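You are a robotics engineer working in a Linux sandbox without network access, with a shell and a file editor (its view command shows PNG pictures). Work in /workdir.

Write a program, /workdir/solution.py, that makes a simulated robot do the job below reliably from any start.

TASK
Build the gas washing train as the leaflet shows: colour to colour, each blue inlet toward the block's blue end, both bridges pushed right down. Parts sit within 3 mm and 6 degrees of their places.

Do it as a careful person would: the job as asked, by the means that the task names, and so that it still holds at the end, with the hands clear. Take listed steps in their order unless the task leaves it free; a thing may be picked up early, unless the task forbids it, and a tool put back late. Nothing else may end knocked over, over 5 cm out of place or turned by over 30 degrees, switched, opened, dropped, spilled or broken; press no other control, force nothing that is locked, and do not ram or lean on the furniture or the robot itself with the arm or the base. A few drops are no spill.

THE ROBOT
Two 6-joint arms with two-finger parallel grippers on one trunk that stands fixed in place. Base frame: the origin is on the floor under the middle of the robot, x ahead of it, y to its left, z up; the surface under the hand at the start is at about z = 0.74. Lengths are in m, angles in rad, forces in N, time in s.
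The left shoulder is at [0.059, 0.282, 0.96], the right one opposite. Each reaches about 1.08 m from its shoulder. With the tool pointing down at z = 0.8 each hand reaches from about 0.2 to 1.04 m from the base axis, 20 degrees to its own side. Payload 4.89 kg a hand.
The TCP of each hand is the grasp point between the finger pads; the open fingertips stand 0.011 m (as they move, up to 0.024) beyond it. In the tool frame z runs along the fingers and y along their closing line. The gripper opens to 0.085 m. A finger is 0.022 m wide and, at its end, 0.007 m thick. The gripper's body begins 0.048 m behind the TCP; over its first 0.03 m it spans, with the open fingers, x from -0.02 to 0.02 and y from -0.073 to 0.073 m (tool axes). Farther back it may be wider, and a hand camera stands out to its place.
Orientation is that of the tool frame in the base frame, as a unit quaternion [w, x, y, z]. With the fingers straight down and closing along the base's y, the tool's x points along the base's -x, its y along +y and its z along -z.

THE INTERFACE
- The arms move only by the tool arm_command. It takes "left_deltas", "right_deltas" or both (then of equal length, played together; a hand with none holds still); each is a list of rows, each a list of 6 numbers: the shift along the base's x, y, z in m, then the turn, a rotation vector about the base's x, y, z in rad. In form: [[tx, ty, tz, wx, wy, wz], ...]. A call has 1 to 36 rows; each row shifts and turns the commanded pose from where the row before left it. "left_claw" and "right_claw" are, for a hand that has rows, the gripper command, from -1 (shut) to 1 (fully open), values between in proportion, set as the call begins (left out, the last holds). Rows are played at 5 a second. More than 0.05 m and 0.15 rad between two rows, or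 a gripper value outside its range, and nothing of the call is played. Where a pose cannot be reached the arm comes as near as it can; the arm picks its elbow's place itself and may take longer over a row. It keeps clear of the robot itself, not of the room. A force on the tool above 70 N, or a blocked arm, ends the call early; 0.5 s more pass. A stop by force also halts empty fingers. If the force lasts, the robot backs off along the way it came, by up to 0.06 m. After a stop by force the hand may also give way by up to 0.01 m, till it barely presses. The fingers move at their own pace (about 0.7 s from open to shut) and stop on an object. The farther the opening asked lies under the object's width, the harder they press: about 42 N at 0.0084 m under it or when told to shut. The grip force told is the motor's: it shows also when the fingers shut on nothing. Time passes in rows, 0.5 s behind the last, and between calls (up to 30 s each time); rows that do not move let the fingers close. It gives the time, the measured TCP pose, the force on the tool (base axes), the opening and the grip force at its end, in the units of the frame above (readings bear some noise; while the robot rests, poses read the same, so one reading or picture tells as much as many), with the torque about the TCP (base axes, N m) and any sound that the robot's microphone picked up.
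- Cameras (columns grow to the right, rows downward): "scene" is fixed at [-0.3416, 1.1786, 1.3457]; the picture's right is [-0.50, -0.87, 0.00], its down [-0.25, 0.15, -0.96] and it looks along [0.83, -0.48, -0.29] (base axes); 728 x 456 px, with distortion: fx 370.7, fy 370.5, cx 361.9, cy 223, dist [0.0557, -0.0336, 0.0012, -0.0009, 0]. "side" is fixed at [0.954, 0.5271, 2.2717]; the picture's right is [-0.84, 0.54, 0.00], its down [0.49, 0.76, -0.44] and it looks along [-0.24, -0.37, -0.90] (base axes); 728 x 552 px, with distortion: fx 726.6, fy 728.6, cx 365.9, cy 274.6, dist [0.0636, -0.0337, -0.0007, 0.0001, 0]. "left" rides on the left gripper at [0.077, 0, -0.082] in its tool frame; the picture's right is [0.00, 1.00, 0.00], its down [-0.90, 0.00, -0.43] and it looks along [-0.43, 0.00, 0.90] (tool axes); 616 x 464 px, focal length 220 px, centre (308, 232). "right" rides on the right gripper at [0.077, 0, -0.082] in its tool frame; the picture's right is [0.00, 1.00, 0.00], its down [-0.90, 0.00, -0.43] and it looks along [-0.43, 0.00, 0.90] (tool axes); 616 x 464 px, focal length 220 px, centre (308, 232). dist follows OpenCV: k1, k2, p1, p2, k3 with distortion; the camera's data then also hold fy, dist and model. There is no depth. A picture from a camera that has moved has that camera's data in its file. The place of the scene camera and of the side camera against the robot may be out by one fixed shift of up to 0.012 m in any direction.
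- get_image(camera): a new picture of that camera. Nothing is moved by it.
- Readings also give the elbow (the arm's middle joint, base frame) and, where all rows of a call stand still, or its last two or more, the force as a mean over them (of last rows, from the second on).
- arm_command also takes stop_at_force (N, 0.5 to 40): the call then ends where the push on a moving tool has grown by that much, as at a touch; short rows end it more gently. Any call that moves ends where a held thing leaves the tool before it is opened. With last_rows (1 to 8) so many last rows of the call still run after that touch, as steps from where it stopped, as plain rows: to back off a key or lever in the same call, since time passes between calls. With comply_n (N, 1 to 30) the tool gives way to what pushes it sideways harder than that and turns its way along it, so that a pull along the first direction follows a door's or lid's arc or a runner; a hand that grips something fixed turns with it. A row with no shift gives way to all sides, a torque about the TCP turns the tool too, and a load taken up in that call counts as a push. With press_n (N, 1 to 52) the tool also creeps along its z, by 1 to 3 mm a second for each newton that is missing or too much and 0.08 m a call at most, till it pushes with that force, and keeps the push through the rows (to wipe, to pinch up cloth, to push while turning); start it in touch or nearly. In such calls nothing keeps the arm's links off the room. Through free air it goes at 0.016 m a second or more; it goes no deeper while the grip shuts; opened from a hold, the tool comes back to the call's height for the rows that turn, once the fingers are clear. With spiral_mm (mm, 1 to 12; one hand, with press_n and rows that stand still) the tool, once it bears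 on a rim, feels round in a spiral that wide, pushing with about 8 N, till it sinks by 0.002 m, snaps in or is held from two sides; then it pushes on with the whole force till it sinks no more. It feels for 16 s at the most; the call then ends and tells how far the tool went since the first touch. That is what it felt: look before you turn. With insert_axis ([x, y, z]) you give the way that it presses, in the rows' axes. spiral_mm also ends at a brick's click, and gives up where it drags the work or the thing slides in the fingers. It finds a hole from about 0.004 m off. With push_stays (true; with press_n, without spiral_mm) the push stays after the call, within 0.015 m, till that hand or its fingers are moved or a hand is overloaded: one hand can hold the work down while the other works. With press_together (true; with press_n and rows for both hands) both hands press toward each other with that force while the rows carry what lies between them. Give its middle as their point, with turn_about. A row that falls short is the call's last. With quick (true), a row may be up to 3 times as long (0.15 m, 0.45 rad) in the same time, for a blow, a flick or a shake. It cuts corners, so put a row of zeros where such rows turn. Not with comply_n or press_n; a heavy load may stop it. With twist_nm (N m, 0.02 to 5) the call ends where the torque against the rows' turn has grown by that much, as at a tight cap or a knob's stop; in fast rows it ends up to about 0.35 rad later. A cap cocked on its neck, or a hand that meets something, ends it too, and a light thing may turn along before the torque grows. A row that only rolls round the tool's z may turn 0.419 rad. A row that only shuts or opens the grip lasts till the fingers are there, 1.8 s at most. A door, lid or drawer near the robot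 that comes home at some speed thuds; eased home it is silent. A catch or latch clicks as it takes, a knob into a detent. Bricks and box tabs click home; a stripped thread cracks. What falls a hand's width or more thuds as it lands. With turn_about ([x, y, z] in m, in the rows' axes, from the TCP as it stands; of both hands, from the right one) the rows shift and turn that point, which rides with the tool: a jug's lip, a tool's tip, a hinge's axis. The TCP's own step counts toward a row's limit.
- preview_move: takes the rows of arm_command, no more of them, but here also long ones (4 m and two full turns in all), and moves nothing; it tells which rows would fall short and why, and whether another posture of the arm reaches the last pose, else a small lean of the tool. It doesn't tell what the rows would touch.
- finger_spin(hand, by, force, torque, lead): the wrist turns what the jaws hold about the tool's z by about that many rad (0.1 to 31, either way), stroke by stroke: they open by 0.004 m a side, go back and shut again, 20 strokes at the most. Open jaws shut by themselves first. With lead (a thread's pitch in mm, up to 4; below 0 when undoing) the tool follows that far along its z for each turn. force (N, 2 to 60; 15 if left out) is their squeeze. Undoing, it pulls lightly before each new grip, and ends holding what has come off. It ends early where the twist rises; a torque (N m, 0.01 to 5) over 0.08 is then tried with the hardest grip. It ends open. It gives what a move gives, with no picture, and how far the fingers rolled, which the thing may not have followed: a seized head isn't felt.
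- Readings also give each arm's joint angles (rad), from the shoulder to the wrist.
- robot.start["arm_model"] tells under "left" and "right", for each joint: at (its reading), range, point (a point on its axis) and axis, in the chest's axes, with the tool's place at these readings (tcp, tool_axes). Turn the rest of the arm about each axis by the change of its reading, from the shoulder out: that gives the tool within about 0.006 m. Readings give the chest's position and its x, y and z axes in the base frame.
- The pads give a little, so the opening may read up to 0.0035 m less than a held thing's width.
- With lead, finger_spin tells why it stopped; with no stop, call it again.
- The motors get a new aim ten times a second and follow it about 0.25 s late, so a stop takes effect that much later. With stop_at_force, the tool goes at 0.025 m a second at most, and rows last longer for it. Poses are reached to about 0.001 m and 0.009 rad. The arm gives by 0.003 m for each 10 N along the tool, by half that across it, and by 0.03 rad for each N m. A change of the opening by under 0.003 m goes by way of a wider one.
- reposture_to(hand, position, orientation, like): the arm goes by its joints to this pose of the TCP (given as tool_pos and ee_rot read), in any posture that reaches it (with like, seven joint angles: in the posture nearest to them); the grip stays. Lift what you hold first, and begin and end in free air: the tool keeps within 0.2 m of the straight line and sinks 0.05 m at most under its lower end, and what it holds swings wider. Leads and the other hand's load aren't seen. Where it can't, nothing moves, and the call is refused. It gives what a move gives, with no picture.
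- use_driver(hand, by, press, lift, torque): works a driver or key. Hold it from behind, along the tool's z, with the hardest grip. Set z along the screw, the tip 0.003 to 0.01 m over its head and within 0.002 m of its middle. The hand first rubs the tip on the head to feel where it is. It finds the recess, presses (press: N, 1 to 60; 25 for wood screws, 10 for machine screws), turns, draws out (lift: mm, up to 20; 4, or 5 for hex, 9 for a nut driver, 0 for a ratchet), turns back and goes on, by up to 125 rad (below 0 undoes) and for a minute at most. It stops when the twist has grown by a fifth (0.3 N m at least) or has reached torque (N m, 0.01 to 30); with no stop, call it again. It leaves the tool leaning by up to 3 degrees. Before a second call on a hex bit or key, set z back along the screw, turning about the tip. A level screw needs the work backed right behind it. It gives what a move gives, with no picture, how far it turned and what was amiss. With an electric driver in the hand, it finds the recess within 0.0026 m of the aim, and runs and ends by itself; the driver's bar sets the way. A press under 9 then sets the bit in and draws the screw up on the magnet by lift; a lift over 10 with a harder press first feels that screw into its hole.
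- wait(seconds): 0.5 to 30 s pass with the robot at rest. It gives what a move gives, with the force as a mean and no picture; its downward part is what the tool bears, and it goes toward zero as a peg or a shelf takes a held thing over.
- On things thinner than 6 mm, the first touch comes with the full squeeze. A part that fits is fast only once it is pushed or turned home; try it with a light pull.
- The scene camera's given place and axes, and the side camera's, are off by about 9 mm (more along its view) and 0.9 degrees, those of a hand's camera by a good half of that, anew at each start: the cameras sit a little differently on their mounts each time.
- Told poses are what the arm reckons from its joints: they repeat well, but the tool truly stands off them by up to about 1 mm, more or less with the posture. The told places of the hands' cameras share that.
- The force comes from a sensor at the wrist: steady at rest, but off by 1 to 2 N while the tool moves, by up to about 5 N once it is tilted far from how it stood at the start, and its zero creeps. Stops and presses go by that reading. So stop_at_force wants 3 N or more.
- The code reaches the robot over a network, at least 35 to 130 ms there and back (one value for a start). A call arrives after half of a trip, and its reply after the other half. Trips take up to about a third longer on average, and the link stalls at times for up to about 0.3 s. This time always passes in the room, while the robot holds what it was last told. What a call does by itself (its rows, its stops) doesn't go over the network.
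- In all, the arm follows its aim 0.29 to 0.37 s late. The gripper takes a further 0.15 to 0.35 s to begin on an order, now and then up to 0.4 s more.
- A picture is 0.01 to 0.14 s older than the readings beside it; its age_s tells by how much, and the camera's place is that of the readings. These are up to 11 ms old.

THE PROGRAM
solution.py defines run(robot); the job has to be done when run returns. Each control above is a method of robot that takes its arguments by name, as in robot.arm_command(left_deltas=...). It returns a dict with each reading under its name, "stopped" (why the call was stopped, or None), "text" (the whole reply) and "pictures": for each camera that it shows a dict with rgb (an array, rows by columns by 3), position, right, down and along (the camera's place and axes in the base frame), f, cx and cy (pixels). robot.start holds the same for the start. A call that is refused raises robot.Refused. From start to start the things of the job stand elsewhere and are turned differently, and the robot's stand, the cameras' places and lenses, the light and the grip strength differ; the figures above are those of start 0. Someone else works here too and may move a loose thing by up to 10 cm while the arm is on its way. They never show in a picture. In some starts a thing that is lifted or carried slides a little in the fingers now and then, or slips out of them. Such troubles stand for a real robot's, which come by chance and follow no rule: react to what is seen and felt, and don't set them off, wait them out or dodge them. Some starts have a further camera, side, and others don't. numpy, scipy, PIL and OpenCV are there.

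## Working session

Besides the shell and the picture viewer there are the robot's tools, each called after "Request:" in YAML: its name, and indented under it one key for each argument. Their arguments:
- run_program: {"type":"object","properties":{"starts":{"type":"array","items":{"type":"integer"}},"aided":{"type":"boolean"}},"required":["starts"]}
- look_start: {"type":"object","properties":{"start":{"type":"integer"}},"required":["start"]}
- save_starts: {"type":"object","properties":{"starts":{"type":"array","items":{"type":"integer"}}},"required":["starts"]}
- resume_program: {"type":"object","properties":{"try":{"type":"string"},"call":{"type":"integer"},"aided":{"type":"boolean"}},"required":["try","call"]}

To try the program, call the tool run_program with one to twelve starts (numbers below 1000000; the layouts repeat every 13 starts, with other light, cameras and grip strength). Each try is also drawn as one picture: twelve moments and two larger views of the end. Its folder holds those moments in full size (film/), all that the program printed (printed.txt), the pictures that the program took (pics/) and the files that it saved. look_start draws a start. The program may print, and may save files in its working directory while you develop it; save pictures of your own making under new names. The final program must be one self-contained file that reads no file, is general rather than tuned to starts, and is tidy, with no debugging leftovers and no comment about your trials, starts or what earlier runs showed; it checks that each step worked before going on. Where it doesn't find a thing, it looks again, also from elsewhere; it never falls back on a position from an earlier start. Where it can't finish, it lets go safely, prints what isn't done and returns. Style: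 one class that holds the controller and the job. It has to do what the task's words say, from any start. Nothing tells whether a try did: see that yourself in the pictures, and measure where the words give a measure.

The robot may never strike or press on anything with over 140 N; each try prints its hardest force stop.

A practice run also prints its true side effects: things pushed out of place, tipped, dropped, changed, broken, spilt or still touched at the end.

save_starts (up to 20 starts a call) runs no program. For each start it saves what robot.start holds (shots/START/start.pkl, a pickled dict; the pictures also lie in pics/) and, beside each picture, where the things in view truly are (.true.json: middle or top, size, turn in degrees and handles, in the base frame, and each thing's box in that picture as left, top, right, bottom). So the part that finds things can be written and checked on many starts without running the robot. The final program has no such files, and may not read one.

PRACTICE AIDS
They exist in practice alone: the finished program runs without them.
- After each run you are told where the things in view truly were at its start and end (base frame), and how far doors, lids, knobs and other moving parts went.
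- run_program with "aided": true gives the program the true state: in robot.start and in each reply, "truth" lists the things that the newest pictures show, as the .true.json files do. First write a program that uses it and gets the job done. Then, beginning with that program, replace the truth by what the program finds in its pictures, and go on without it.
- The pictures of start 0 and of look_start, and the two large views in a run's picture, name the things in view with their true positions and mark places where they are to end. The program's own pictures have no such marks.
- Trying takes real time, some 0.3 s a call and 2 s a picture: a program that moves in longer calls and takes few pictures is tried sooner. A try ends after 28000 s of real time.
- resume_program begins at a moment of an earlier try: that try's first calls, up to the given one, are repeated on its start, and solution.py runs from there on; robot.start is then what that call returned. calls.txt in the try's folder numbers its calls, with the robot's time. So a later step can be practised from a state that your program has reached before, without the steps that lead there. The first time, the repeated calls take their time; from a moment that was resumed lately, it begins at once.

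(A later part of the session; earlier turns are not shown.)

View /workdir/v/a.png

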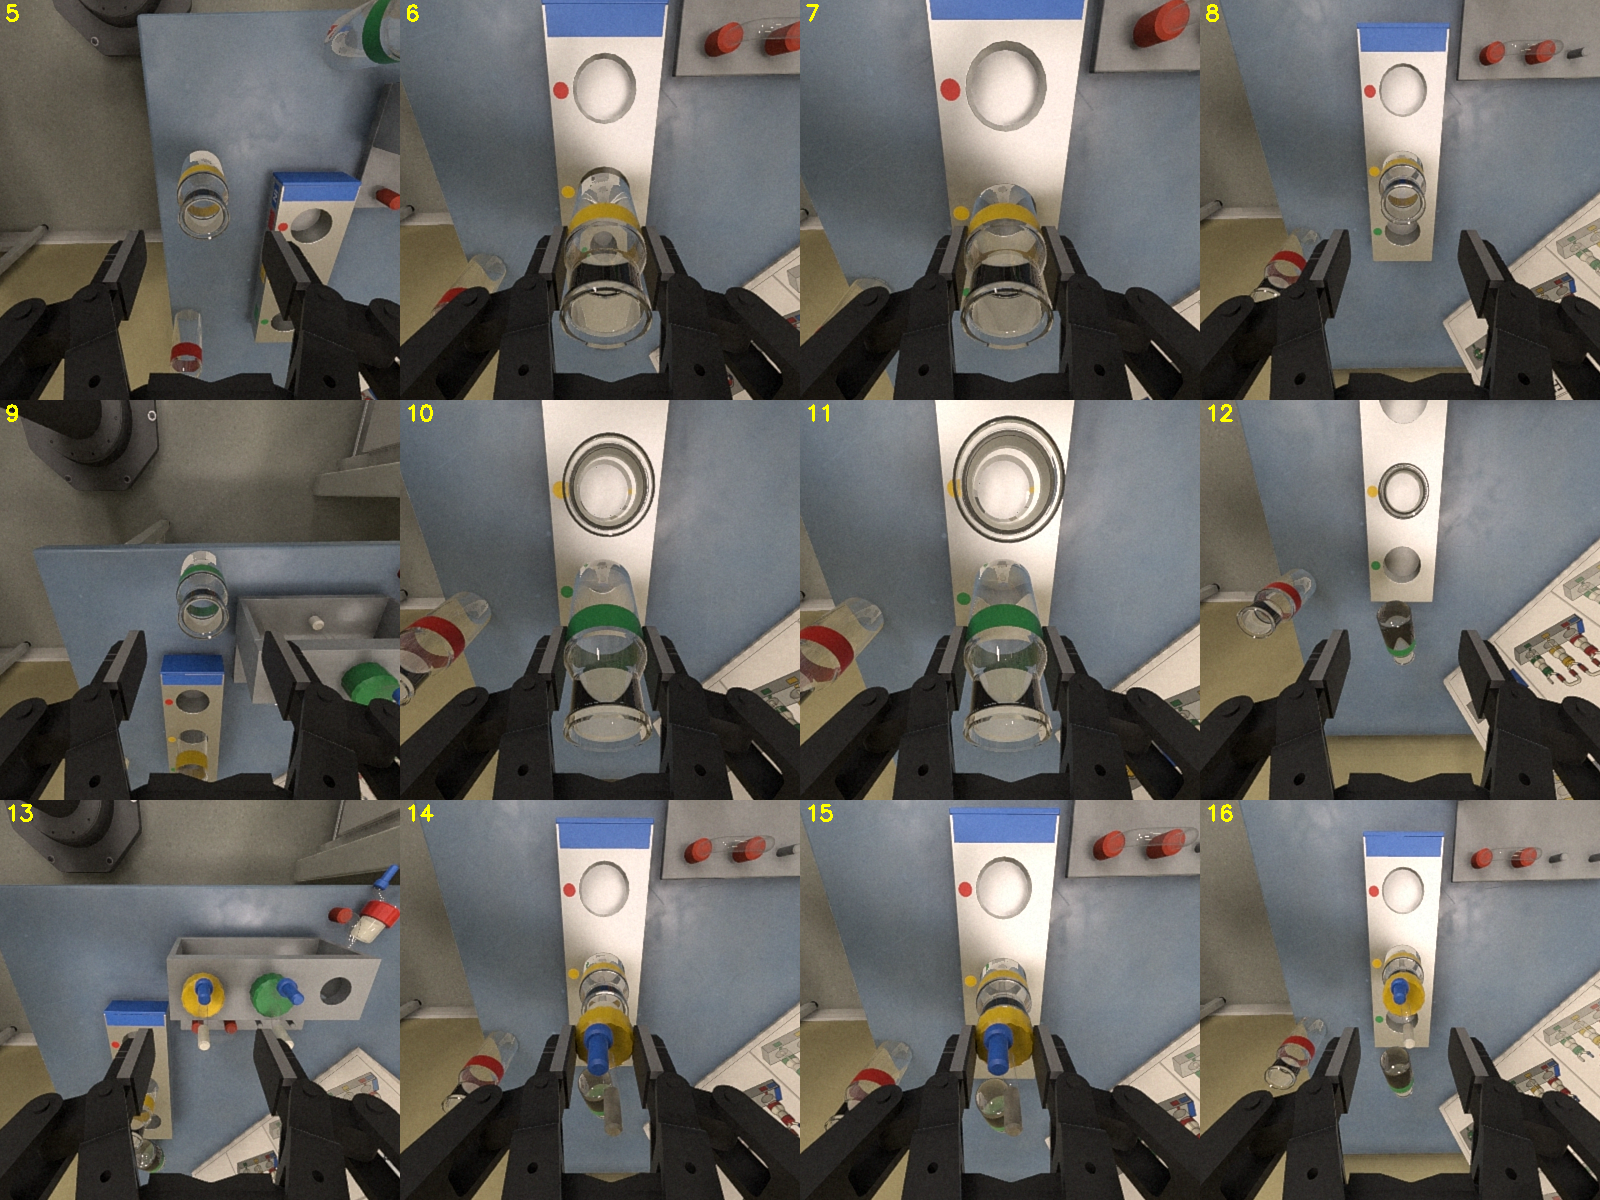

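```bash
cd /workdir; ls; ls dev runs; wc -l dev/*.py
```

```text
dev
pics
runs
shots
sidecrop.py
solution.py
start0
v
dev:
__pycache__
core.py
du.py
kin.py
models0.py
mont.py
parts.py
t1.py
t2.py
t3.py
t4.py
t5.py
t6.py
t7.py
xl.py

runs:
003_start4
004_start5
005_start17
006_start4
  290 dev/core.py
   82 dev/du.py
   63 dev/kin.py
    7 dev/models0.py
   12 dev/mont.py
   49 dev/parts.py
   27 dev/t1.py
   22 dev/t2.py
   21 dev/t3.py
   45 dev/t4.py
   27 dev/t5.py
   12 dev/t6.py
   25 dev/t7.py
   49 dev/xl.py
  731 total
```

```bash
cd /workdir; cat dev/core.py
```

```text
import itertools
from types import SimpleNamespace as Record

import cv2
import numpy as np
from scipy.spatial.transform import Rotation

X, Y, Z = np.eye(3)
MM = 0.001
FREE = 1.0


def frame(rotation=np.eye(3), position=(0, 0, 0)):
    pose = np.eye(4)
    pose[:3, :3] = rotation
    pose[:3, 3] = position
    return pose


def turn(vector):
    return Rotation.from_rotvec(vector).as_matrix()


def shift(vector):
    return frame(position=vector)


def twist(six):
    return frame(turn(six[3:]), six[:3])


def upright(position, yaw):
    return frame(turn(Z * yaw), position)


def invert(pose):
    return frame(pose[:3, :3].T, -pose[:3, :3].T @ pose[:3, 3])


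def apply(pose, points):
    return np.asarray(points) @ pose[:3, :3].T + pose[:3, 3]


def unit(vectors):
    vectors = np.asarray(vectors, float)
    return vectors / (np.linalg.norm(vectors, axis=-1, keepdims=True) + 1e-12)


def ring(count):
    angles = np.arange(count) * 2 * np.pi / count
    return np.c_[np.cos(angles), np.sin(angles), np.zeros(count)]


def solid(points, planes, tone, clear):
    centre = (points.min(0) + points.max(0)) / 2
    return Record(points=points, planes=planes, tone=tone, clear=clear, centre=centre,
                  radius=np.linalg.norm(points - centre, axis=1).max())


def lathe(profile, x=0.0, y=0.0, tone=None, clear=False):
    profile, axis = np.array(profile) * MM, np.array([x, y, 0]) * MM
    points = np.vstack([axis + ring(36) * r + Z * z for r, z in profile])
    normals = np.vstack([ring(12), Z, -Z])
    planes = np.c_[normals, -(points @ normals.T).max(0)]
    return solid(points, planes, tone, clear)


def box(xs, ys, zs, tone=None, clear=False, pose=np.eye(4)):
    points = apply(pose, np.array(list(itertools.product(xs, ys, zs))) * MM)
    normals = np.vstack([np.eye(3), -np.eye(3)]) @ pose[:3, :3].T
    return solid(points, np.c_[normals, -(points @ normals.T).max(0)], tone, clear)


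def edge_marks(corners, tone=None, normal=Z, closed=True, step=4.0):
    """Samples of a flat outline that runs anticlockwise round its normal: point, way out, normal."""
    corners = np.array(corners, float)
    rows = []
    for a, b in list(zip(corners, np.roll(corners, -1, 0)))[:None if closed else -1]:
        count = max(1, int(np.linalg.norm(b - a) / step))
        out = unit(np.cross(b - a, normal))
        rows += [np.r_[(a + (b - a) * (i + 0.5) / count) * MM, out, normal] for i in range(count)]
    return Record(rows=np.array(rows), tone=tone)


def rectangle_marks(xs, ys, z, tone=None, step=4.0):
    return edge_marks([(xs[i], ys[j], z) for i, j in ((0, 0), (1, 0), (1, 1), (0, 1))], tone, step=step)


def circle_marks(x, y, z, radius, tone=None, count=24):
    out = ring(count)
    return Record(rows=np.c_[(out * radius + (x, y, z)) * MM, out, np.tile(Z, (count, 1))], tone=tone)


def band_marks(radius, zs, tone, count=48):
    out = ring(count)
    rows = [np.c_[(out * radius + Z * z) * MM, np.tile(way, (count, 1)), out] for z, way in zip(zs, (-Z, Z))]
    return Record(rows=np.vstack(rows), tone=tone)


def ramp(values, low, high):
    return np.clip((values - low) / (high - low), 0, 1)


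def white_gains(rgb):
    pixels = cv2.blur(rgb, (5, 5)).reshape(-1, 3).astype(np.float32)
    top, low = pixels.max(1), pixels.min(1)
    pixels = pixels[(top < 245) & (top > 60) & (top - low < 0.22 * top)]
    if len(pixels) < 500:
        return np.ones(3, np.float32)
    bright = pixels[pixels[:, 1] >= np.quantile(pixels[:, 1], 0.85)]
    white = np.median(bright, axis=0)
    return np.clip(white.mean() / white, 0.85, 1.18).astype(np.float32)


def tone_maps(image):
    hue, sat, val = cv2.split(cv2.cvtColor(cv2.GaussianBlur(image, (0, 0), 0.6), cv2.COLOR_RGB2HSV))
    lit = ramp(sat * val, 12, 24)

    def near(middle, width):
        return ramp(np.abs((hue - middle + 180) % 360 - 180), width + 8, width)

    maps = {"red": near(2, 14) * ramp(sat, 0.28, 0.45) * lit,
            "yellow": near(47, 10) * ramp(sat, 0.36, 0.52) * ramp(sat * val, 40, 70),
            "green": near(135, 28) * ramp(sat, 0.18, 0.33) * lit,
            "blue": near(226, 11) * ramp(sat, 0.42, 0.54) * lit,
            "white": ramp(sat, 0.3, 0.2) * ramp(val, 70, 130) * ramp(image[..., 0] / (image[..., 2] + 1), 0.9, 0.98)}
    return {tone: values.astype(np.float32) for tone, values in maps.items()}


def sample(image, pixels):
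    shape = pixels.shape[:-1]
    flat = pixels.reshape(-1, 2).astype(np.float32)
    padded = np.zeros((-(-len(flat) // 512) * 512, 2), np.float32)
    padded[:len(flat)] = flat
    values = cv2.remap(image, padded.reshape(-1, 512, 2), None, cv2.INTER_LINEAR)
    return values.reshape(len(padded), *image.shape[2:])[:len(flat)].reshape(shape + image.shape[2:])


def camera_pose(view):
    return view.told @ view.trim


def project(view, local):
    depth = np.maximum(local[..., 2:], 0.01)
    return local[..., :2] / depth * view.focal + view.centre


def pixels_of(view, points):
    return project(view, apply(invert(camera_pose(view)), points))


def hidden(eye, points, parts, skip=None):
    """Which points have an opaque solid of the parts between themselves and the eye."""
    result = np.zeros(len(points), bool)
    for part in parts:
        back = invert(part.pose)
        start, rays = apply(back, eye), (points - eye) @ part.pose[:3, :3]
        lengths = np.linalg.norm(rays, axis=1)
        for body in part.solids:
            if body.clear or body is skip:
                continue
            to_centre = body.centre - start
            along = rays @ to_centre / lengths
            close = np.flatnonzero(to_centre @ to_centre - along ** 2 < body.radius ** 2)
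            if not len(close):
                continue
            height = body.planes[:, :3] @ start + body.planes[:, 3] + 0.3 * MM
            slope = rays[close] @ body.planes[:, :3].T
            crossing = -height / np.where(np.abs(slope) < 1e-9, 1e-9, slope)
            enter = np.where(slope < -1e-9, crossing, 0).max(1)
            leave = np.where(slope >= -1e-9, crossing, 9).min(1)
            result[close] |= (enter < leave) & (enter < 1 - 0.5 * MM / lengths[close])
    return result


def outlines(part, view, others):
    """Visible edge samples of a part: (tone, points in the base frame, pixels, normals in the picture)."""
    camera = camera_pose(view)
    eye, to_camera = camera[:3, 3], invert(camera) @ part.pose
    groups = []
    for body in part.solids:
        local = apply(to_camera, body.points)
        if body.tone is None or local[:, 2].min() < 0.02:
            continue
        flat = project(view, local)
        order = cv2.convexHull(flat.astype(np.float32), returnPoints=False)[:, 0]
        order = np.r_[order, order[0]]
        steps = np.diff(flat[order], axis=0)
        run = np.r_[0, np.cumsum(np.linalg.norm(steps, axis=1) + 1e-9)]
        count = int(np.clip(run[-1] / 2.0, 8, 70))
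        at = (np.arange(count) + 0.5) * run[-1] / count
        side = np.searchsorted(run, at) - 1
        share = ((at - run[side]) / (run[side + 1] - run[side]))[:, None]
        points = body.points[order[side]] * (1 - share) + body.points[order[side + 1]] * share
        groups.append((body, body.tone, points, unit(steps[side][:, ::-1] * (1, -1))))
    for marks in part.marks:
        points, out, normal = np.split(marks.rows, 3, axis=1)
        facing = np.sum(unit(apply(invert(part.pose), eye) - points) * normal, axis=1) > 0.25
        facing &= apply(to_camera, points)[:, 2] > 0.03
        points, out, normal = points[facing], out[facing], normal[facing]
        here, across, along = (project(view, apply(to_camera, points + step * MM))
                               for step in (0, out, np.cross(normal, out)))
        normals = unit((along - here)[:, ::-1] * (1, -1))
        normals *= np.sign(np.sum(normals * (across - here), axis=1, keepdims=True))
        groups.append((None, marks.tone, points, normals))
    found = []
    for body, tone, points, normals in groups:
        if not len(points):
            continue
        points = apply(part.pose, points)
        pixels = pixels_of(view, points)
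        keep = sample(view.open, pixels) > 0.99
        keep[keep] = ~hidden(eye, points[keep], [part] + others, body)
        if keep.any():
            found.append((tone, points[keep], pixels[keep], normals[keep]))
    return found


def find_edges(view, tone, pixels, normals, reach):
    """Along each normal, the offset in pixels of the best edge of that tone, and its strength."""
    offsets = np.arange(-reach - 2.5, reach + 2.51, 0.5)
    line = pixels[:, None] + normals[:, None] * offsets[:, None]
    colours = sample(view.image, line)
    contrast = np.linalg.norm(colours[:, 7:-3] - colours[:, 3:-7], axis=2)
    strength = contrast / (contrast + 25)
    if tone not in (None, "any"):
        inside = sample(view.maps[tone], line)
        drop = inside[:, 2:-8] - inside[:, 8:-2]
        if tone == "white":
            brighter = colours[:, 3:-7].min(2) > colours[:, 7:-3].min(2)
            drop = np.maximum(drop, 0.7 * inside[:, 2:-8] * brighter)
        strength = strength * np.clip(drop, 0, 1)
    best = np.argmax(strength * np.exp(-0.5 * (offsets[5:-5] / (reach + 0.5)) ** 2), axis=1)
    rows = np.arange(len(best))
    window = colours[rows[:, None], best[:, None] + np.arange(11)]
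    slopes = np.diff(window, axis=1)
    slopes = np.maximum(np.einsum("nkc,nc->nk", slopes, unit(slopes[:, 3:7].sum(1))), 0)
    slopes = np.maximum(slopes - 0.3 * slopes[:, 2:8].max(1, keepdims=True), 0) * (0.3, 0.7, 1, 1, 1, 1, 1, 1, 0.7, 0.3)
    fine = slopes @ (np.arange(10) - 4.5) / (slopes.sum(1) + 1e-6) * 0.5
    return offsets[best + 5] + fine, strength[rows, best]


def refine(parts, views, others=(), reaches=(5, 3, 2, 1.5), trim=None):
    """Fits the parts' poses to the edges in the views; with trim, a camera's mount too.

    part.slack holds how far each of its six freedoms may go, in the axes part.basis.
    Each part gets .support, the share of its visible outline that lies on an edge."""
    count = 6 * len(parts) + 6
    slack = np.concatenate([part.slack for part in parts] + [[6 * MM] * 3 + [0.012] * 3])
    stiffness = 1 / np.maximum(slack, 1e-7) ** 2
    total = np.zeros(count)
    for reach in reaches:
        rows, misses, weights, owners = [], [], [], []
        for view in views:
            camera = camera_pose(view)
            for index, part in enumerate(parts):
                rest = [other for other in list(parts) + list(others) if other is not part]
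                basis = part.pose @ part.basis
                for tone, points, pixels, normals in outlines(part, view, rest):
                    miss, strength = find_edges(view, tone, pixels, normals, reach)
                    local = apply(invert(camera), points)
                    pull = np.c_[normals, -np.sum(normals * local[:, :2], axis=1) / local[:, 2]]
                    pull *= view.focal / local[:, 2:]
                    own = pull @ camera[:3, :3].T @ basis[:3, :3]
                    row = np.zeros((len(points), count))
                    row[:, 6 * index:6 * index + 6] = np.c_[own, np.cross(apply(invert(basis), points), own)]
                    if view.trim is trim:
                        row[:, -6:] = -np.c_[pull, np.cross(local, pull)]
                    rows.append(row)
                    misses.append(miss)
                    weights.append(ramp(strength, 0.12, 0.45) * (0.6 if tone in ("white", "any", None) else 1))
                    owners.append(np.full(len(points), index))
        if not rows:
            for part in parts:
                part.support, part.samples = 0.0, 0
            return
        rows, misses, weights, owners = (np.concatenate(a) for a in (rows, misses, weights, owners))
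        step = np.zeros(count)
        for scale in np.array([1.0, 0.6, 0.4, 0.3, 0.3]) * reach:
            robust = weights / (1 + ((misses - rows @ step) / scale) ** 2) ** 2
            step = np.linalg.solve(rows.T @ (rows * robust[:, None]) + np.diag(stiffness),
                                   rows.T @ (robust * misses) - stiffness * total)
        total += step
        on_edge = (np.abs(misses - rows @ step) < 1.0) & (weights > 0.2)
        for index, part in enumerate(parts):
            part.pose = part.pose @ part.basis @ twist(step[6 * index:6 * index + 6]) @ invert(part.basis)
            part.samples = int(np.sum(owners == index))
            part.support = on_edge[owners == index].sum() / max(part.samples, 1)
        if trim is not None:
            trim[:] = trim @ twist(step[-6:])
```

```bash
cd /workdir; cat dev/kin.py dev/parts.py dev/du.py dev/xl.py dev/mont.py; cat solution.py
```

```text
from core import *


def arm_of(model, chest):
    """Link lengths of an arm, and the mirror that makes a right arm of it."""
    points, axes = np.array(model["point"]) + chest, np.array(model["axis"])
    across = axes[1]

    def planar(a, b):
        return np.linalg.norm(np.cross(b - a, across))

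    tcp = np.array(model["tcp"]) + chest
    tool_z = np.array(model["tool_axes"])[:, 2]
    wrist_link = np.linalg.norm(np.cross(points[6] - points[5], tool_z))
    hand = (tcp - points[5]) @ tool_z
    mirror = np.array([1.0, axes[0][2], 1.0])
    return Record(base=points[0] * mirror, mirror=mirror, offset=abs((points[5] - points[0]) @ across),
                  upper=planar(points[1], points[3]), fore=planar(points[3], points[4]),
                  wrist=wrist_link, hand=hand, limits=np.delete(np.array(model["range"]), 2, 0))


def joints_for(arm, poses):
    """Joint angles for tool poses, elbow up; not-a-number where a pose is out of reach."""
    tool_x, tool_z = poses[..., :3, 0] * arm.mirror, poses[..., :3, 2] * arm.mirror
    wrist = poses[..., :3, 3] * arm.mirror - arm.hand * tool_z - arm.base
    with np.errstate(invalid="ignore"):
        pan = np.arctan2(wrist[..., 1], wrist[..., 0]) - np.arcsin(arm.offset / np.hypot(wrist[..., 0], wrist[..., 1]))
        out = np.stack([np.cos(pan), np.sin(pan), 0 * pan], -1)
        across = np.cross(Z, out)
        link = unit(np.cross(tool_z, across))
        reach = np.sum((wrist - arm.wrist * link) * out, -1)
        rise = (wrist - arm.wrist * link)[..., 2]
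        elbow = np.arccos((reach ** 2 + rise ** 2 - arm.upper ** 2 - arm.fore ** 2) / (2 * arm.upper * arm.fore))
        lift = np.arctan2(reach, rise) - np.arctan2(arm.fore * np.sin(elbow), arm.upper + arm.fore * np.cos(elbow))
        pitch = np.arctan2(-link[..., 2], np.sum(link * out, -1))
        swing = np.arccos(np.sum(tool_z * across, -1))
        roll = np.arctan2(np.sum(tool_x * np.cross(link, tool_z), -1), -np.sum(tool_x * link, -1))
    return np.stack([pan, lift, elbow, lift + elbow - pitch, swing, roll], -1)


def arm_shape(arm, joints):
    """Tool poses, and the places of shoulder, elbow (two sides), forearm end, wrist corner and wrist."""
    pan, lift, elbow, bend, swing, roll = np.moveaxis(joints[..., None], -2, 0)
    out = np.concatenate([np.cos(pan), np.sin(pan), 0 * pan], -1)
    across = np.cross(Z, out)
    pitch = lift + elbow - bend
    link = np.cos(pitch) * out - np.sin(pitch) * Z
    knee = arm.base + arm.upper * (np.sin(lift) * out + np.cos(lift) * Z)
    end = knee + arm.fore * (np.sin(lift + elbow) * out + np.cos(lift + elbow) * Z)
    side = arm.offset * across
    wrist = end + side + arm.wrist * link
    tool_z = np.cos(swing) * across + np.sin(swing) * np.cross(across, link)
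    tool_x = -np.cos(roll) * link + np.sin(roll) * np.cross(link, tool_z)
    tool_x, tool_z, tcp = (vector * arm.mirror for vector in (tool_x, tool_z, wrist + arm.hand * tool_z))
    poses = np.zeros(joints.shape[:-1] + (4, 4))
    poses[..., :3, :] = np.stack([tool_x, np.cross(tool_z, tool_x), tool_z, tcp], -1)
    poses[..., 3, 3] = 1
    return poses, np.stack([arm.base + side, knee + side, knee, end, end + side, wrist], -2) * arm.mirror


def finger_reach(width):
    """How far the fingertips stand beyond the TCP at an opening."""
    return np.sqrt(0.0575 ** 2 - (width / 2 - 0.0057) ** 2) - 0.033
from kin import *

COLOURS = ("red", "yellow", "green")
PITCH, BLOCK_TOP, SOCKET_FLOOR = 76, 34, 6
BOTTLE_TOP, NIPPLE_X, NIPPLE_TOP, SLEEVE_X = 105, 17, 52, 21
DIP_TUBE = {"red": 45, "yellow": 85, "green": 85}
ANY_POSE = (FREE,) * 6
STANDING = (FREE, FREE, 0.3 * MM, 0, 0, FREE)


def new_part(kind, colour, solids, marks=(), slack=ANY_POSE):
    return Record(kind=kind, colour=colour, name=f"{colour} {kind}" if colour else kind, solids=solids,
                  marks=list(marks), pose=None, basis=np.eye(4), slack=np.array(slack, float),
                  support=0.0, samples=0)


def block_model():
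    top = BLOCK_TOP
    marks = [edge_marks([(-106, -38, top), (122, -38, top), (122, 38, top), (-106, 38, top)], closed=False),
             edge_marks([(-106.2, -35, top), (-106.2, 35, top)], "blue", closed=False, step=3)]
    for index, colour in enumerate(COLOURS):
        x = (index - 1) * PITCH
        marks += [circle_marks(x, 0, top, 21.5), circle_marks(x, -29.7, top, 5.2, colour, 16)]
    return new_part("block", None, [box((-126, 122), (-38, 38), (0, top))], marks, STANDING)


def bottle_model(colour):
    solids = [lathe([(20.8, 0), (20.8, 76)], clear=True), lathe([(17, 76), (17, BOTTLE_TOP)], clear=True)]
    return new_part("bottle", colour, solids, [band_marks(20.8, (53.2, 68.5), colour)],
                    (FREE, FREE, 0.3 * MM, 0, 0, 0))


def head_model(colour):
    nipple = [(3.87, NIPPLE_TOP - 1.8), (2.9, NIPPLE_TOP - 0.3)]
    solids = [lathe([(16.8, 0), (16.8, 14), (14.8, 15.9)], tone=colour),
              lathe([(10.3, -21), (11.8, -18), (12.25, 0)], tone="white"),
              lathe([(3.87, 32)] + nipple, x=NIPPLE_X, tone="white"),
              lathe([(3.87, 35.5)] + nipple, x=-NIPPLE_X, tone="blue"),
              lathe([(5.95, 30.3), (5.95, 35.5)], x=-NIPPLE_X, tone="blue"),
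              box((-19, 19), (-3.5, 3.5), (16, 31), clear=True),
              lathe([(4.5 if colour == "green" else 3.2, -DIP_TUBE[colour]), (3.2, -21)], clear=True)]
    return new_part("head", colour, solids)


def bridge_model():
    solids = [lathe([(7.55, 0), (7.55, 19)], x=side * SLEEVE_X, tone="red") for side in (-1, 1)]
    solids += [lathe([(4.5, 19), (4.5, 40)], x=side * SLEEVE_X, clear=True) for side in (-1, 1)]
    solids += [box((-23, 23), (-4.5, 4.5), (37, 46), clear=True)]
    return new_part("bridge", None, solids)
# dev utilities
import pickle,cv2,numpy as np,sys
from core import *
from xl import R_of
np.set_printoptions(precision=4,suppress=True,linewidth=170)
def mkview(h,st,p,trim,gains=None):
    if gains is None: gains=white_gains(p['rgb'])
    image=p['rgb'].astype('f4')*gains
    C=np.c_[p['right'],p['down'],p['along']]; C=Rotation.from_matrix(C).as_matrix()
    dark=(cv2.blur(p['rgb'].max(2),(3,3))<50).astype('u1'); dark[:260]=0
    dark=cv2.morphologyEx(dark,cv2.MORPH_OPEN,np.ones((7,7),'u1'))
    op=1-cv2.dilate(dark,np.ones((25,25),'u1')); op[:4]=op[-4:]=0; op[:,:4]=op[:,-4:]=0
    return Record(hand=h,told=frame(C,p['position']),trim=trim,image=image,maps=tone_maps(image),open=op.astype('f4'),focal=p['f'],centre=np.array([p['cx']-.5,p['cy']-.5]),
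      tool=frame(R_of(st[h+'_ee_rot']),st[h+'_tool_pos']),width=st[h+'_width'])
def loadviews(run,trims):
    L=pickle.load(open(f'/workdir/runs/{run}/log.pkl','rb'))
    g={}
    for h,st,r in L: g.setdefault(h,[]).append(white_gains(r['pictures'][h]['rgb']))
    return [mkview(h,st,r['pictures'][h],trims[h],np.median(g[h],0)) for h,st,r in L]
def mkpart(solids,marks,pose,slack=None):
    return Record(solids=solids,marks=marks,pose=pose,basis=np.eye(4),slack=np.array(slack if slack is not None else [FREE]*6,float))
def overlay(view,parts,size=400,half=None,centre=None,others=()):
    G=[g for p in parts for g in outlines(p,view,[o for o in list(parts)+list(others) if o is not p])]
    if centre is None:
        px=np.vstack([g[2] for g in G]) if G else pixels_of(view,parts[0].pose[None,:3,3])
        c=(px.min(0)+px.max(0))/2; half=half or max(px.max(0)-px.min(0))/2+12
    else: c=pixels_of(view,np.array(centre))
    k=size/2/half
    M=np.array([[k,0,size/2-k*c[0]],[0,k,size/2-k*c[1]]])
    im=cv2.warpAffine(np.clip(view.image[...,::-1],0,255).astype('u1'),M,(size,size),flags=cv2.INTER_CUBIC)
    for tone,P,px,n in G:
        for q in px: cv2.circle(im,tuple(np.int32(((q-c)*k+size/2)*16)),14,(255,0,255) if tone!='red' else (0,255,0),-1,cv2.LINE_AA,4)
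    return im
def sheet(path,ims,cols):
    ims=list(ims)
    while len(ims)%cols: ims.append(ims[0]*0)
    cv2.imwrite(path,np.vstack([np.hstack(ims[j:j+cols]) for j in range(0,len(ims),cols)]))
def residuals(part,views,others=()):
    out={}
    for v in views:
        for k,(tone,P,px,n) in enumerate(outlines(part,v,list(others))):
            m,s=find_edges(v,tone,px,n,2)
            out.setdefault(tone,[]).extend(m[s>.3])
    return {t:(round(float(np.median(m)),2),round(float(np.median(np.abs(m))),2),len(m)) for t,m in out.items() if len(m)}
def shape_fit(build,params,pose,views,others=(),fixed=(),iters=6,slack=None):
    """alternate: joint GN over pose and shape parameters (mm)."""
    params=dict(params); names=[k for k in params if k not in fixed]
    for it in range(iters):
        part=build(params); part.pose=pose
        if slack is not None: part.slack=np.array(slack,float)
        reach=3 if it<2 else 1.5
        refine([part],views,others,reaches=(reach,)); pose=part.pose
        rows=[];ms=[];ws=[]
        var=[]
        for k in names:
            q=dict(params); q[k]+=0.02; p2=build(q); p2.pose=pose; var.append(p2)
        for j in range(6):
            p2=build(params); e=np.zeros(6); e[j]=2e-5 if j<3 else 4e-4; p2.pose=pose@twist(e); var.append(p2)
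        from scipy.spatial import cKDTree
        for v in views:
            G=outlines(part,v,list(others))
            if not G: continue
            px=np.vstack([g[2] for g in G]); n=np.vstack([g[3] for g in G])
            E=[find_edges(v,g[0],g[2],g[3],reach) for g in G]
            J=[]
            for p2 in var:
                G2=outlines(p2,v,list(others)); px2=np.vstack([g[2] for g in G2]); n2=np.vstack([g[3] for g in G2])
                d,i=cKDTree(np.c_[px2,n2]).query(np.c_[px,n])
                J.append(np.where(d<0.3,np.sum((px2[i]-px)*n,1),0)/0.02)
            rows.append(np.array(J).T); ms.append(np.concatenate([e[0] for e in E])); ws.append(ramp(np.concatenate([e[1] for e in E]),.12,.45))
        J=np.vstack(rows); m=np.concatenate(ms); w=np.concatenate(ws); s=np.zeros(J.shape[1])
        reg=np.ones(len(s))*.5
        if slack is not None: reg[-6:]=[.5 if a>1e-4 else 1e9 for a in slack]
        for sc in (1.5,1,.6,.5):
            r=w/(1+((m-J@s)/sc)**2)**2
            H=J.T@(J*r[:,None])+np.diag(reg); s=np.linalg.solve(H,J.T@(r*m))
        for k,d in zip(names,s): params[k]+=d
        pose=pose@twist(s[-6:]*np.r_[[1e-3]*3,[.02]*3])
    sd=np.sqrt(np.diag(np.linalg.inv(H)))*.5
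    print({k:'%.2f±%.2f'%(params[k],d) for k,d in zip(names,sd)},'pos',pose[:3,3],'sup %.2f'%part.support)
    part=build(params); part.pose=pose
    return params,part
import numpy as np, pickle, time
from scipy.spatial.transform import Rotation as Rot
def R_of(q): return Rot.from_quat([q[1],q[2],q[3],q[0]]).as_matrix()
def Rz(a): return Rot.from_euler('z',a,degrees=True).as_matrix()
def tool(yaw, pitch=0.0, roll=0.0):
    return Rz(yaw)@np.diag([-1.,1,-1])@Rot.from_euler('y',pitch,degrees=True).as_matrix()@Rot.from_euler('x',roll,degrees=True).as_matrix()
CAM=np.array([0.077,0,-0.082]); AL=np.array([-0.43,0,0.903])
class X0:
    def __init__(s,robot):
        s.r=robot; s.last=robot.start; s.log=[]
    def pose(s,h): return np.array(s.last[h+'_tool_pos']),R_of(s.last[h+'_ee_rot'])
    def go(s,h,p,R,claw=None,step=0.035,hold=1,**kw):
        p0,R0=s.pose(h); d=np.array(p)-p0; w=Rot.from_matrix(R@R0.T).as_rotvec()
        n=int(max(1,np.ceil(np.linalg.norm(d)/step),np.ceil(np.linalg.norm(w)/0.12)))
        k={h+'_deltas':[list(np.r_[d,w]/n)]*n+[[0]*6]*hold}
        if claw is not None: k[h+'_claw']=claw
        s.last=s.r.arm_command(**k,**kw)
        p1,R1=s.pose(h)
        print('go',h,n,np.round(p1,4),np.round(p1-p,4),np.round(Rot.from_matrix(R1@R.T).as_rotvec(),3),s.last['stopped'],'F',s.last[h+'_ft_force'],'T',s.last[h+'_torque'],'w',s.last[h+'_width'],s.last[h+'_grasp_force'],s.last['time_s'])
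    def look(s,h,target,R,dist):
        s.go(h,np.array(target)-R@(CAM+AL*dist),R); s.pic(h)
    def pic(s,h):
        r=s.r.get_image(camera=h)
        s.log.append((h,dict(s.last),r))
    def save(s): pickle.dump(s.log,open('log.pkl','wb'))
from kin import *
def rows_between(poses):
    return [list(np.r_[b[:3,3]-a[:3,3],Rot.from_matrix(b[:3,:3]@a[:3,:3].T).as_rotvec()]) for a,b in zip(poses,poses[1:])]
class Ex(X0):
    def __init__(s,robot):
        super().__init__(robot); st=robot.start
        s.arms={h:arm_of(st['arm_model'][h],np.array(st['chest position'])) for h in('left','right')}
    def T(s,h): p,R=s.pose(h); return frame(R,p)
    def rep(s,h,tag=''):
        L=s.last; print(tag,np.array(L[h+'_tool_pos']),L['stopped'],'F',L[h+'_ft_force'],'T',L[h+'_torque'],'w',L[h+'_width'],L[h+'_grasp_force'],L['time_s'],[l for l in L['text'].split('\n') if not l.startswith(('left','right','chest','time'))])
    def jgo(s,h,p,R,claw=None):
        a=s.arms[h]; q0=joints_for(a,s.T(h)); q1=joints_for(a,frame(R,p))
        assert np.isfinite(q1).all() and (q1>a.limits[:,0]).all() and (q1<a.limits[:,1]).all(),q1
        for n in range(1,80):
            rows=rows_between(arm_shape(a,np.linspace(q0,q1,n+1))[0]); A=np.array(rows)
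            if np.linalg.norm(A[:,:3],axis=1).max()<.04 and np.linalg.norm(A[:,3:],axis=1).max()<.13: break
        rows+=[[0]*6]
        while rows:
            s.last=s.r.arm_command(**{h+'_deltas':rows[:36]},**({h+'_claw':claw} if claw is not None else {})); rows=rows[36:]
        s.rep(h,'jgo err %s'%np.round(s.pose(h)[0]-p,4))
    def cmd(s,h,rows,claw=None,tag='',**kw):
        s.last=s.r.arm_command(**{h+'_deltas':[list(map(float,r))+[0]*(6-len(r)) for r in rows]},**({h+'_claw':claw} if claw is not None else {}),**kw); s.rep(h,tag)
    def look(s,h,target,R,dist):
        s.jgo(h,np.array(target)-R@(CAM+AL*dist),R); s.pic(h)
import pickle,cv2,numpy as np,sys
# mont.py run out half scale cols idx...
run,out,half,sc,cols=sys.argv[1],sys.argv[2],int(sys.argv[3]),float(sys.argv[4]),int(sys.argv[5])
L=pickle.load(open(f'/workdir/runs/{run}/log.pkl','rb'))
ims=[]
for i in map(int,sys.argv[6:]):
    h,st,r=L[i]; im=r['pictures'][h]['rgb'][...,::-1]
    if half: im=im[232-half:232+half,308-half:308+half]
    im=cv2.resize(im,None,fx=sc,fy=sc,interpolation=cv2.INTER_CUBIC)
    cv2.putText(im,str(i),(5,20),0,.7,(0,255,255),2); ims.append(im)
while len(ims)%cols: ims.append(ims[0]*0)
cv2.imwrite(out,np.vstack([np.hstack(ims[j:j+cols]) for j in range(0,len(ims),cols)]))
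import sys; sys.path.insert(0,'/workdir/dev')
from xl import *
from parts import *
from du import mkview
def run(robot):
    x=Ex(robot); h='right'; trim=np.eye(4)
    def view():
        x.pic(h); _,st,r=x.log[-1]; return mkview(h,st,r['pictures'][h],trim)
    def obs(): x.pic('left')
    def down(d,step=.002,**kw):
        n=int(np.ceil(abs(d)/step)); x.cmd(h,[[0,0,-d/n]]*n,tag='down %.3f'%d,**kw)
    def show(p): print('   ',p.name,np.round(p.pose[:3,3],4),np.round(Rotation.from_matrix(p.pose[:3,:3]).as_euler('xyz',degrees=True),1),round(p.support,2),p.samples)
    def claw(w): x.cmd(h,[[0]],max(-1,w/.0852*2-1),tag='claw')
    b=block_model(); b.pose=upright([0.641,-0.14,0.74],np.radians(-46))@shift([.002,0,0]); b.slack[2]=FREE
    V=[]
    for yaw,pit in[(0,0),(90,20),(-90,20),(-45,-15),(-120,0)]:
        x.look(h,b.pose[:3,3]+[0,0,.034],tool(yaw,pit),.3); x.log.pop(); V.append(view())
    refine([b],V,reaches=(12,8,5,3,2,1.5,1.5),trim=trim); show(b); print(trim)
    bots={}
    for c,p,k in(('yellow',[.471,-.129,.7395],0),('green',[.483,.039,.7395],1)):
        t=bottle_model(c); t.pose=shift(p); bots[c]=t
        x.jgo(h,np.array(p)+[0,0,.15],tool(-46),claw=.5); v=view(); refine([t],V+[v],[b]); show(t)
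        x.jgo(h,t.pose[:3,3]+[0,0,.056+.0225],tool(-46)); claw(0)
        x.cmd(h,[[0,0,.03]]*5+[[0]],tag='lift')
        S=apply(b.pose,[k*.076,0,0])
        x.jgo(h,S+[0,0,.0785+.10],tool(-46)); x.jgo(h,S+[0,0,.0785+.044],tool(-46))
        v=view(); t.pose=shift(x.T(h)[:3,3]-[0,0,.0785]); t.slack=np.array([.003,.003,.001,.01,.01,0]); refine([t],[v],[b]); show(t); print('socket',S)
        down(.05,.004,stop_at_force=8); view(); claw(.06); x.cmd(h,[[0,0,.03]]*3+[[0]]); v=view()
        t.pose=shift(S+[0,0,.006]); t.slack=np.array([FREE,FREE,FREE,0,0,0]); refine([t],[v],[b]); show(t)
        x.cmd(h,[[0,0,.03]]*2+[[0]])
    hs={}
    for c,p,k in(('yellow',[.574,.047,.84],0),('green',[.613,.087,.84],1)):
        t=head_model(c); t.pose=upright(p,np.radians(-45)); hs[c]=t
        x.jgo(h,np.array(p)+[0,0,.16],tool(-45),claw=.3); x.jgo(h,np.array(p)+[0,0,.09],tool(-45)); v=view(); refine([t],V+[v],[b]); show(t)
        x.jgo(h,t.pose[:3,3]+[0,0,.002+.0234],tool(-45)); claw(0); rel=invert(x.T(h))@t.pose
        down(-.02,.004); x.cmd(h,[[0,0,.03]]*4+[[0]],tag='lift')
        S=apply(b.pose,[k*.076,0,0])
        x.jgo(h,S+[0,0,.0254+.111+.095],tool(-46)); x.jgo(h,S+[0,0,.0254+.111+.03],tool(-46))
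        v=view(); t.pose=x.T(h)@rel; refine([t],[v],[b]); show(t); print('socket',S)
        down(.04,.002,stop_at_force=5); view(); down(.005,.001,stop_at_force=10); claw(.05); x.cmd(h,[[0,0,.03]]*2+[[0]]); v=view()
        t.pose=upright(S+[0,0,.111],np.radians(-46)); refine([t],[v],[b]); show(t)
        x.cmd(h,[[0,0,.03]]*2+[[0]])
    M=apply(b.pose,[.038,0,.16])
    R=tool(-46-70,-50); 
    try: x.jgo('left',[.6,.1,1.1],tool(-46)); 
    except AssertionError as e: print(e)
    t=bridge_model(); t.pose=upright([.641,.003,.758],np.radians(45))
    x.jgo('left',[.45,.3,1.15],tool(0))
    x.jgo(h,[.641,.003,1.0],tool(45),claw=-.5); x.jgo(h,[.641,.003,.88],tool(45)); v=view(); refine([t],V+[v],[b]); show(t)
    x.jgo(h,t.pose[:3,3]+[0,0,.034+.0245],tool(45)); claw(0); rel=invert(x.T(h))@t.pose
    for i in range(4): down(-.005,.001)
    x.cmd(h,[[0,0,.03]]*6+[[0]],tag='lift')
    x.jgo(h,M+[0,0,.0585+.05],tool(-46)); x.jgo(h,M+[0,0,.0585+.012],tool(-46)); v=view()
    t.pose=x.T(h)@rel; refine([t,hs['yellow'],hs['green']],[v],[b]); [show(q) for q in(t,hs['yellow'],hs['green'])]
    A=apply(hs['yellow'].pose,[.017,0,.052]); B=apply(hs['green'].pose,[-.017,0,.052]); print(A,B,np.linalg.norm(A-B))
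    d=(A+B)/2-t.pose[:3,3]; print('corr',d)
    x.cmd(h,[[d[0],d[1],0],[0]]); down(.007)
    for i in range(11): down(.002,.001,stop_at_force=15)
    view(); claw(.025); x.cmd(h,[[0,0,.02]]*2+[[0]]); v=view()
    t.pose=upright((A+B)/2-[0,0,.014],np.radians(-46)); refine([t,hs['yellow'],hs['green']],[v],[b]); [show(q) for q in(t,hs['yellow'],hs['green'])]
    x.cmd(h,[[0,0,.03]]*3+[[0]])
    x.look(h,M,tool(44,-50),.2)
    x.save()
```

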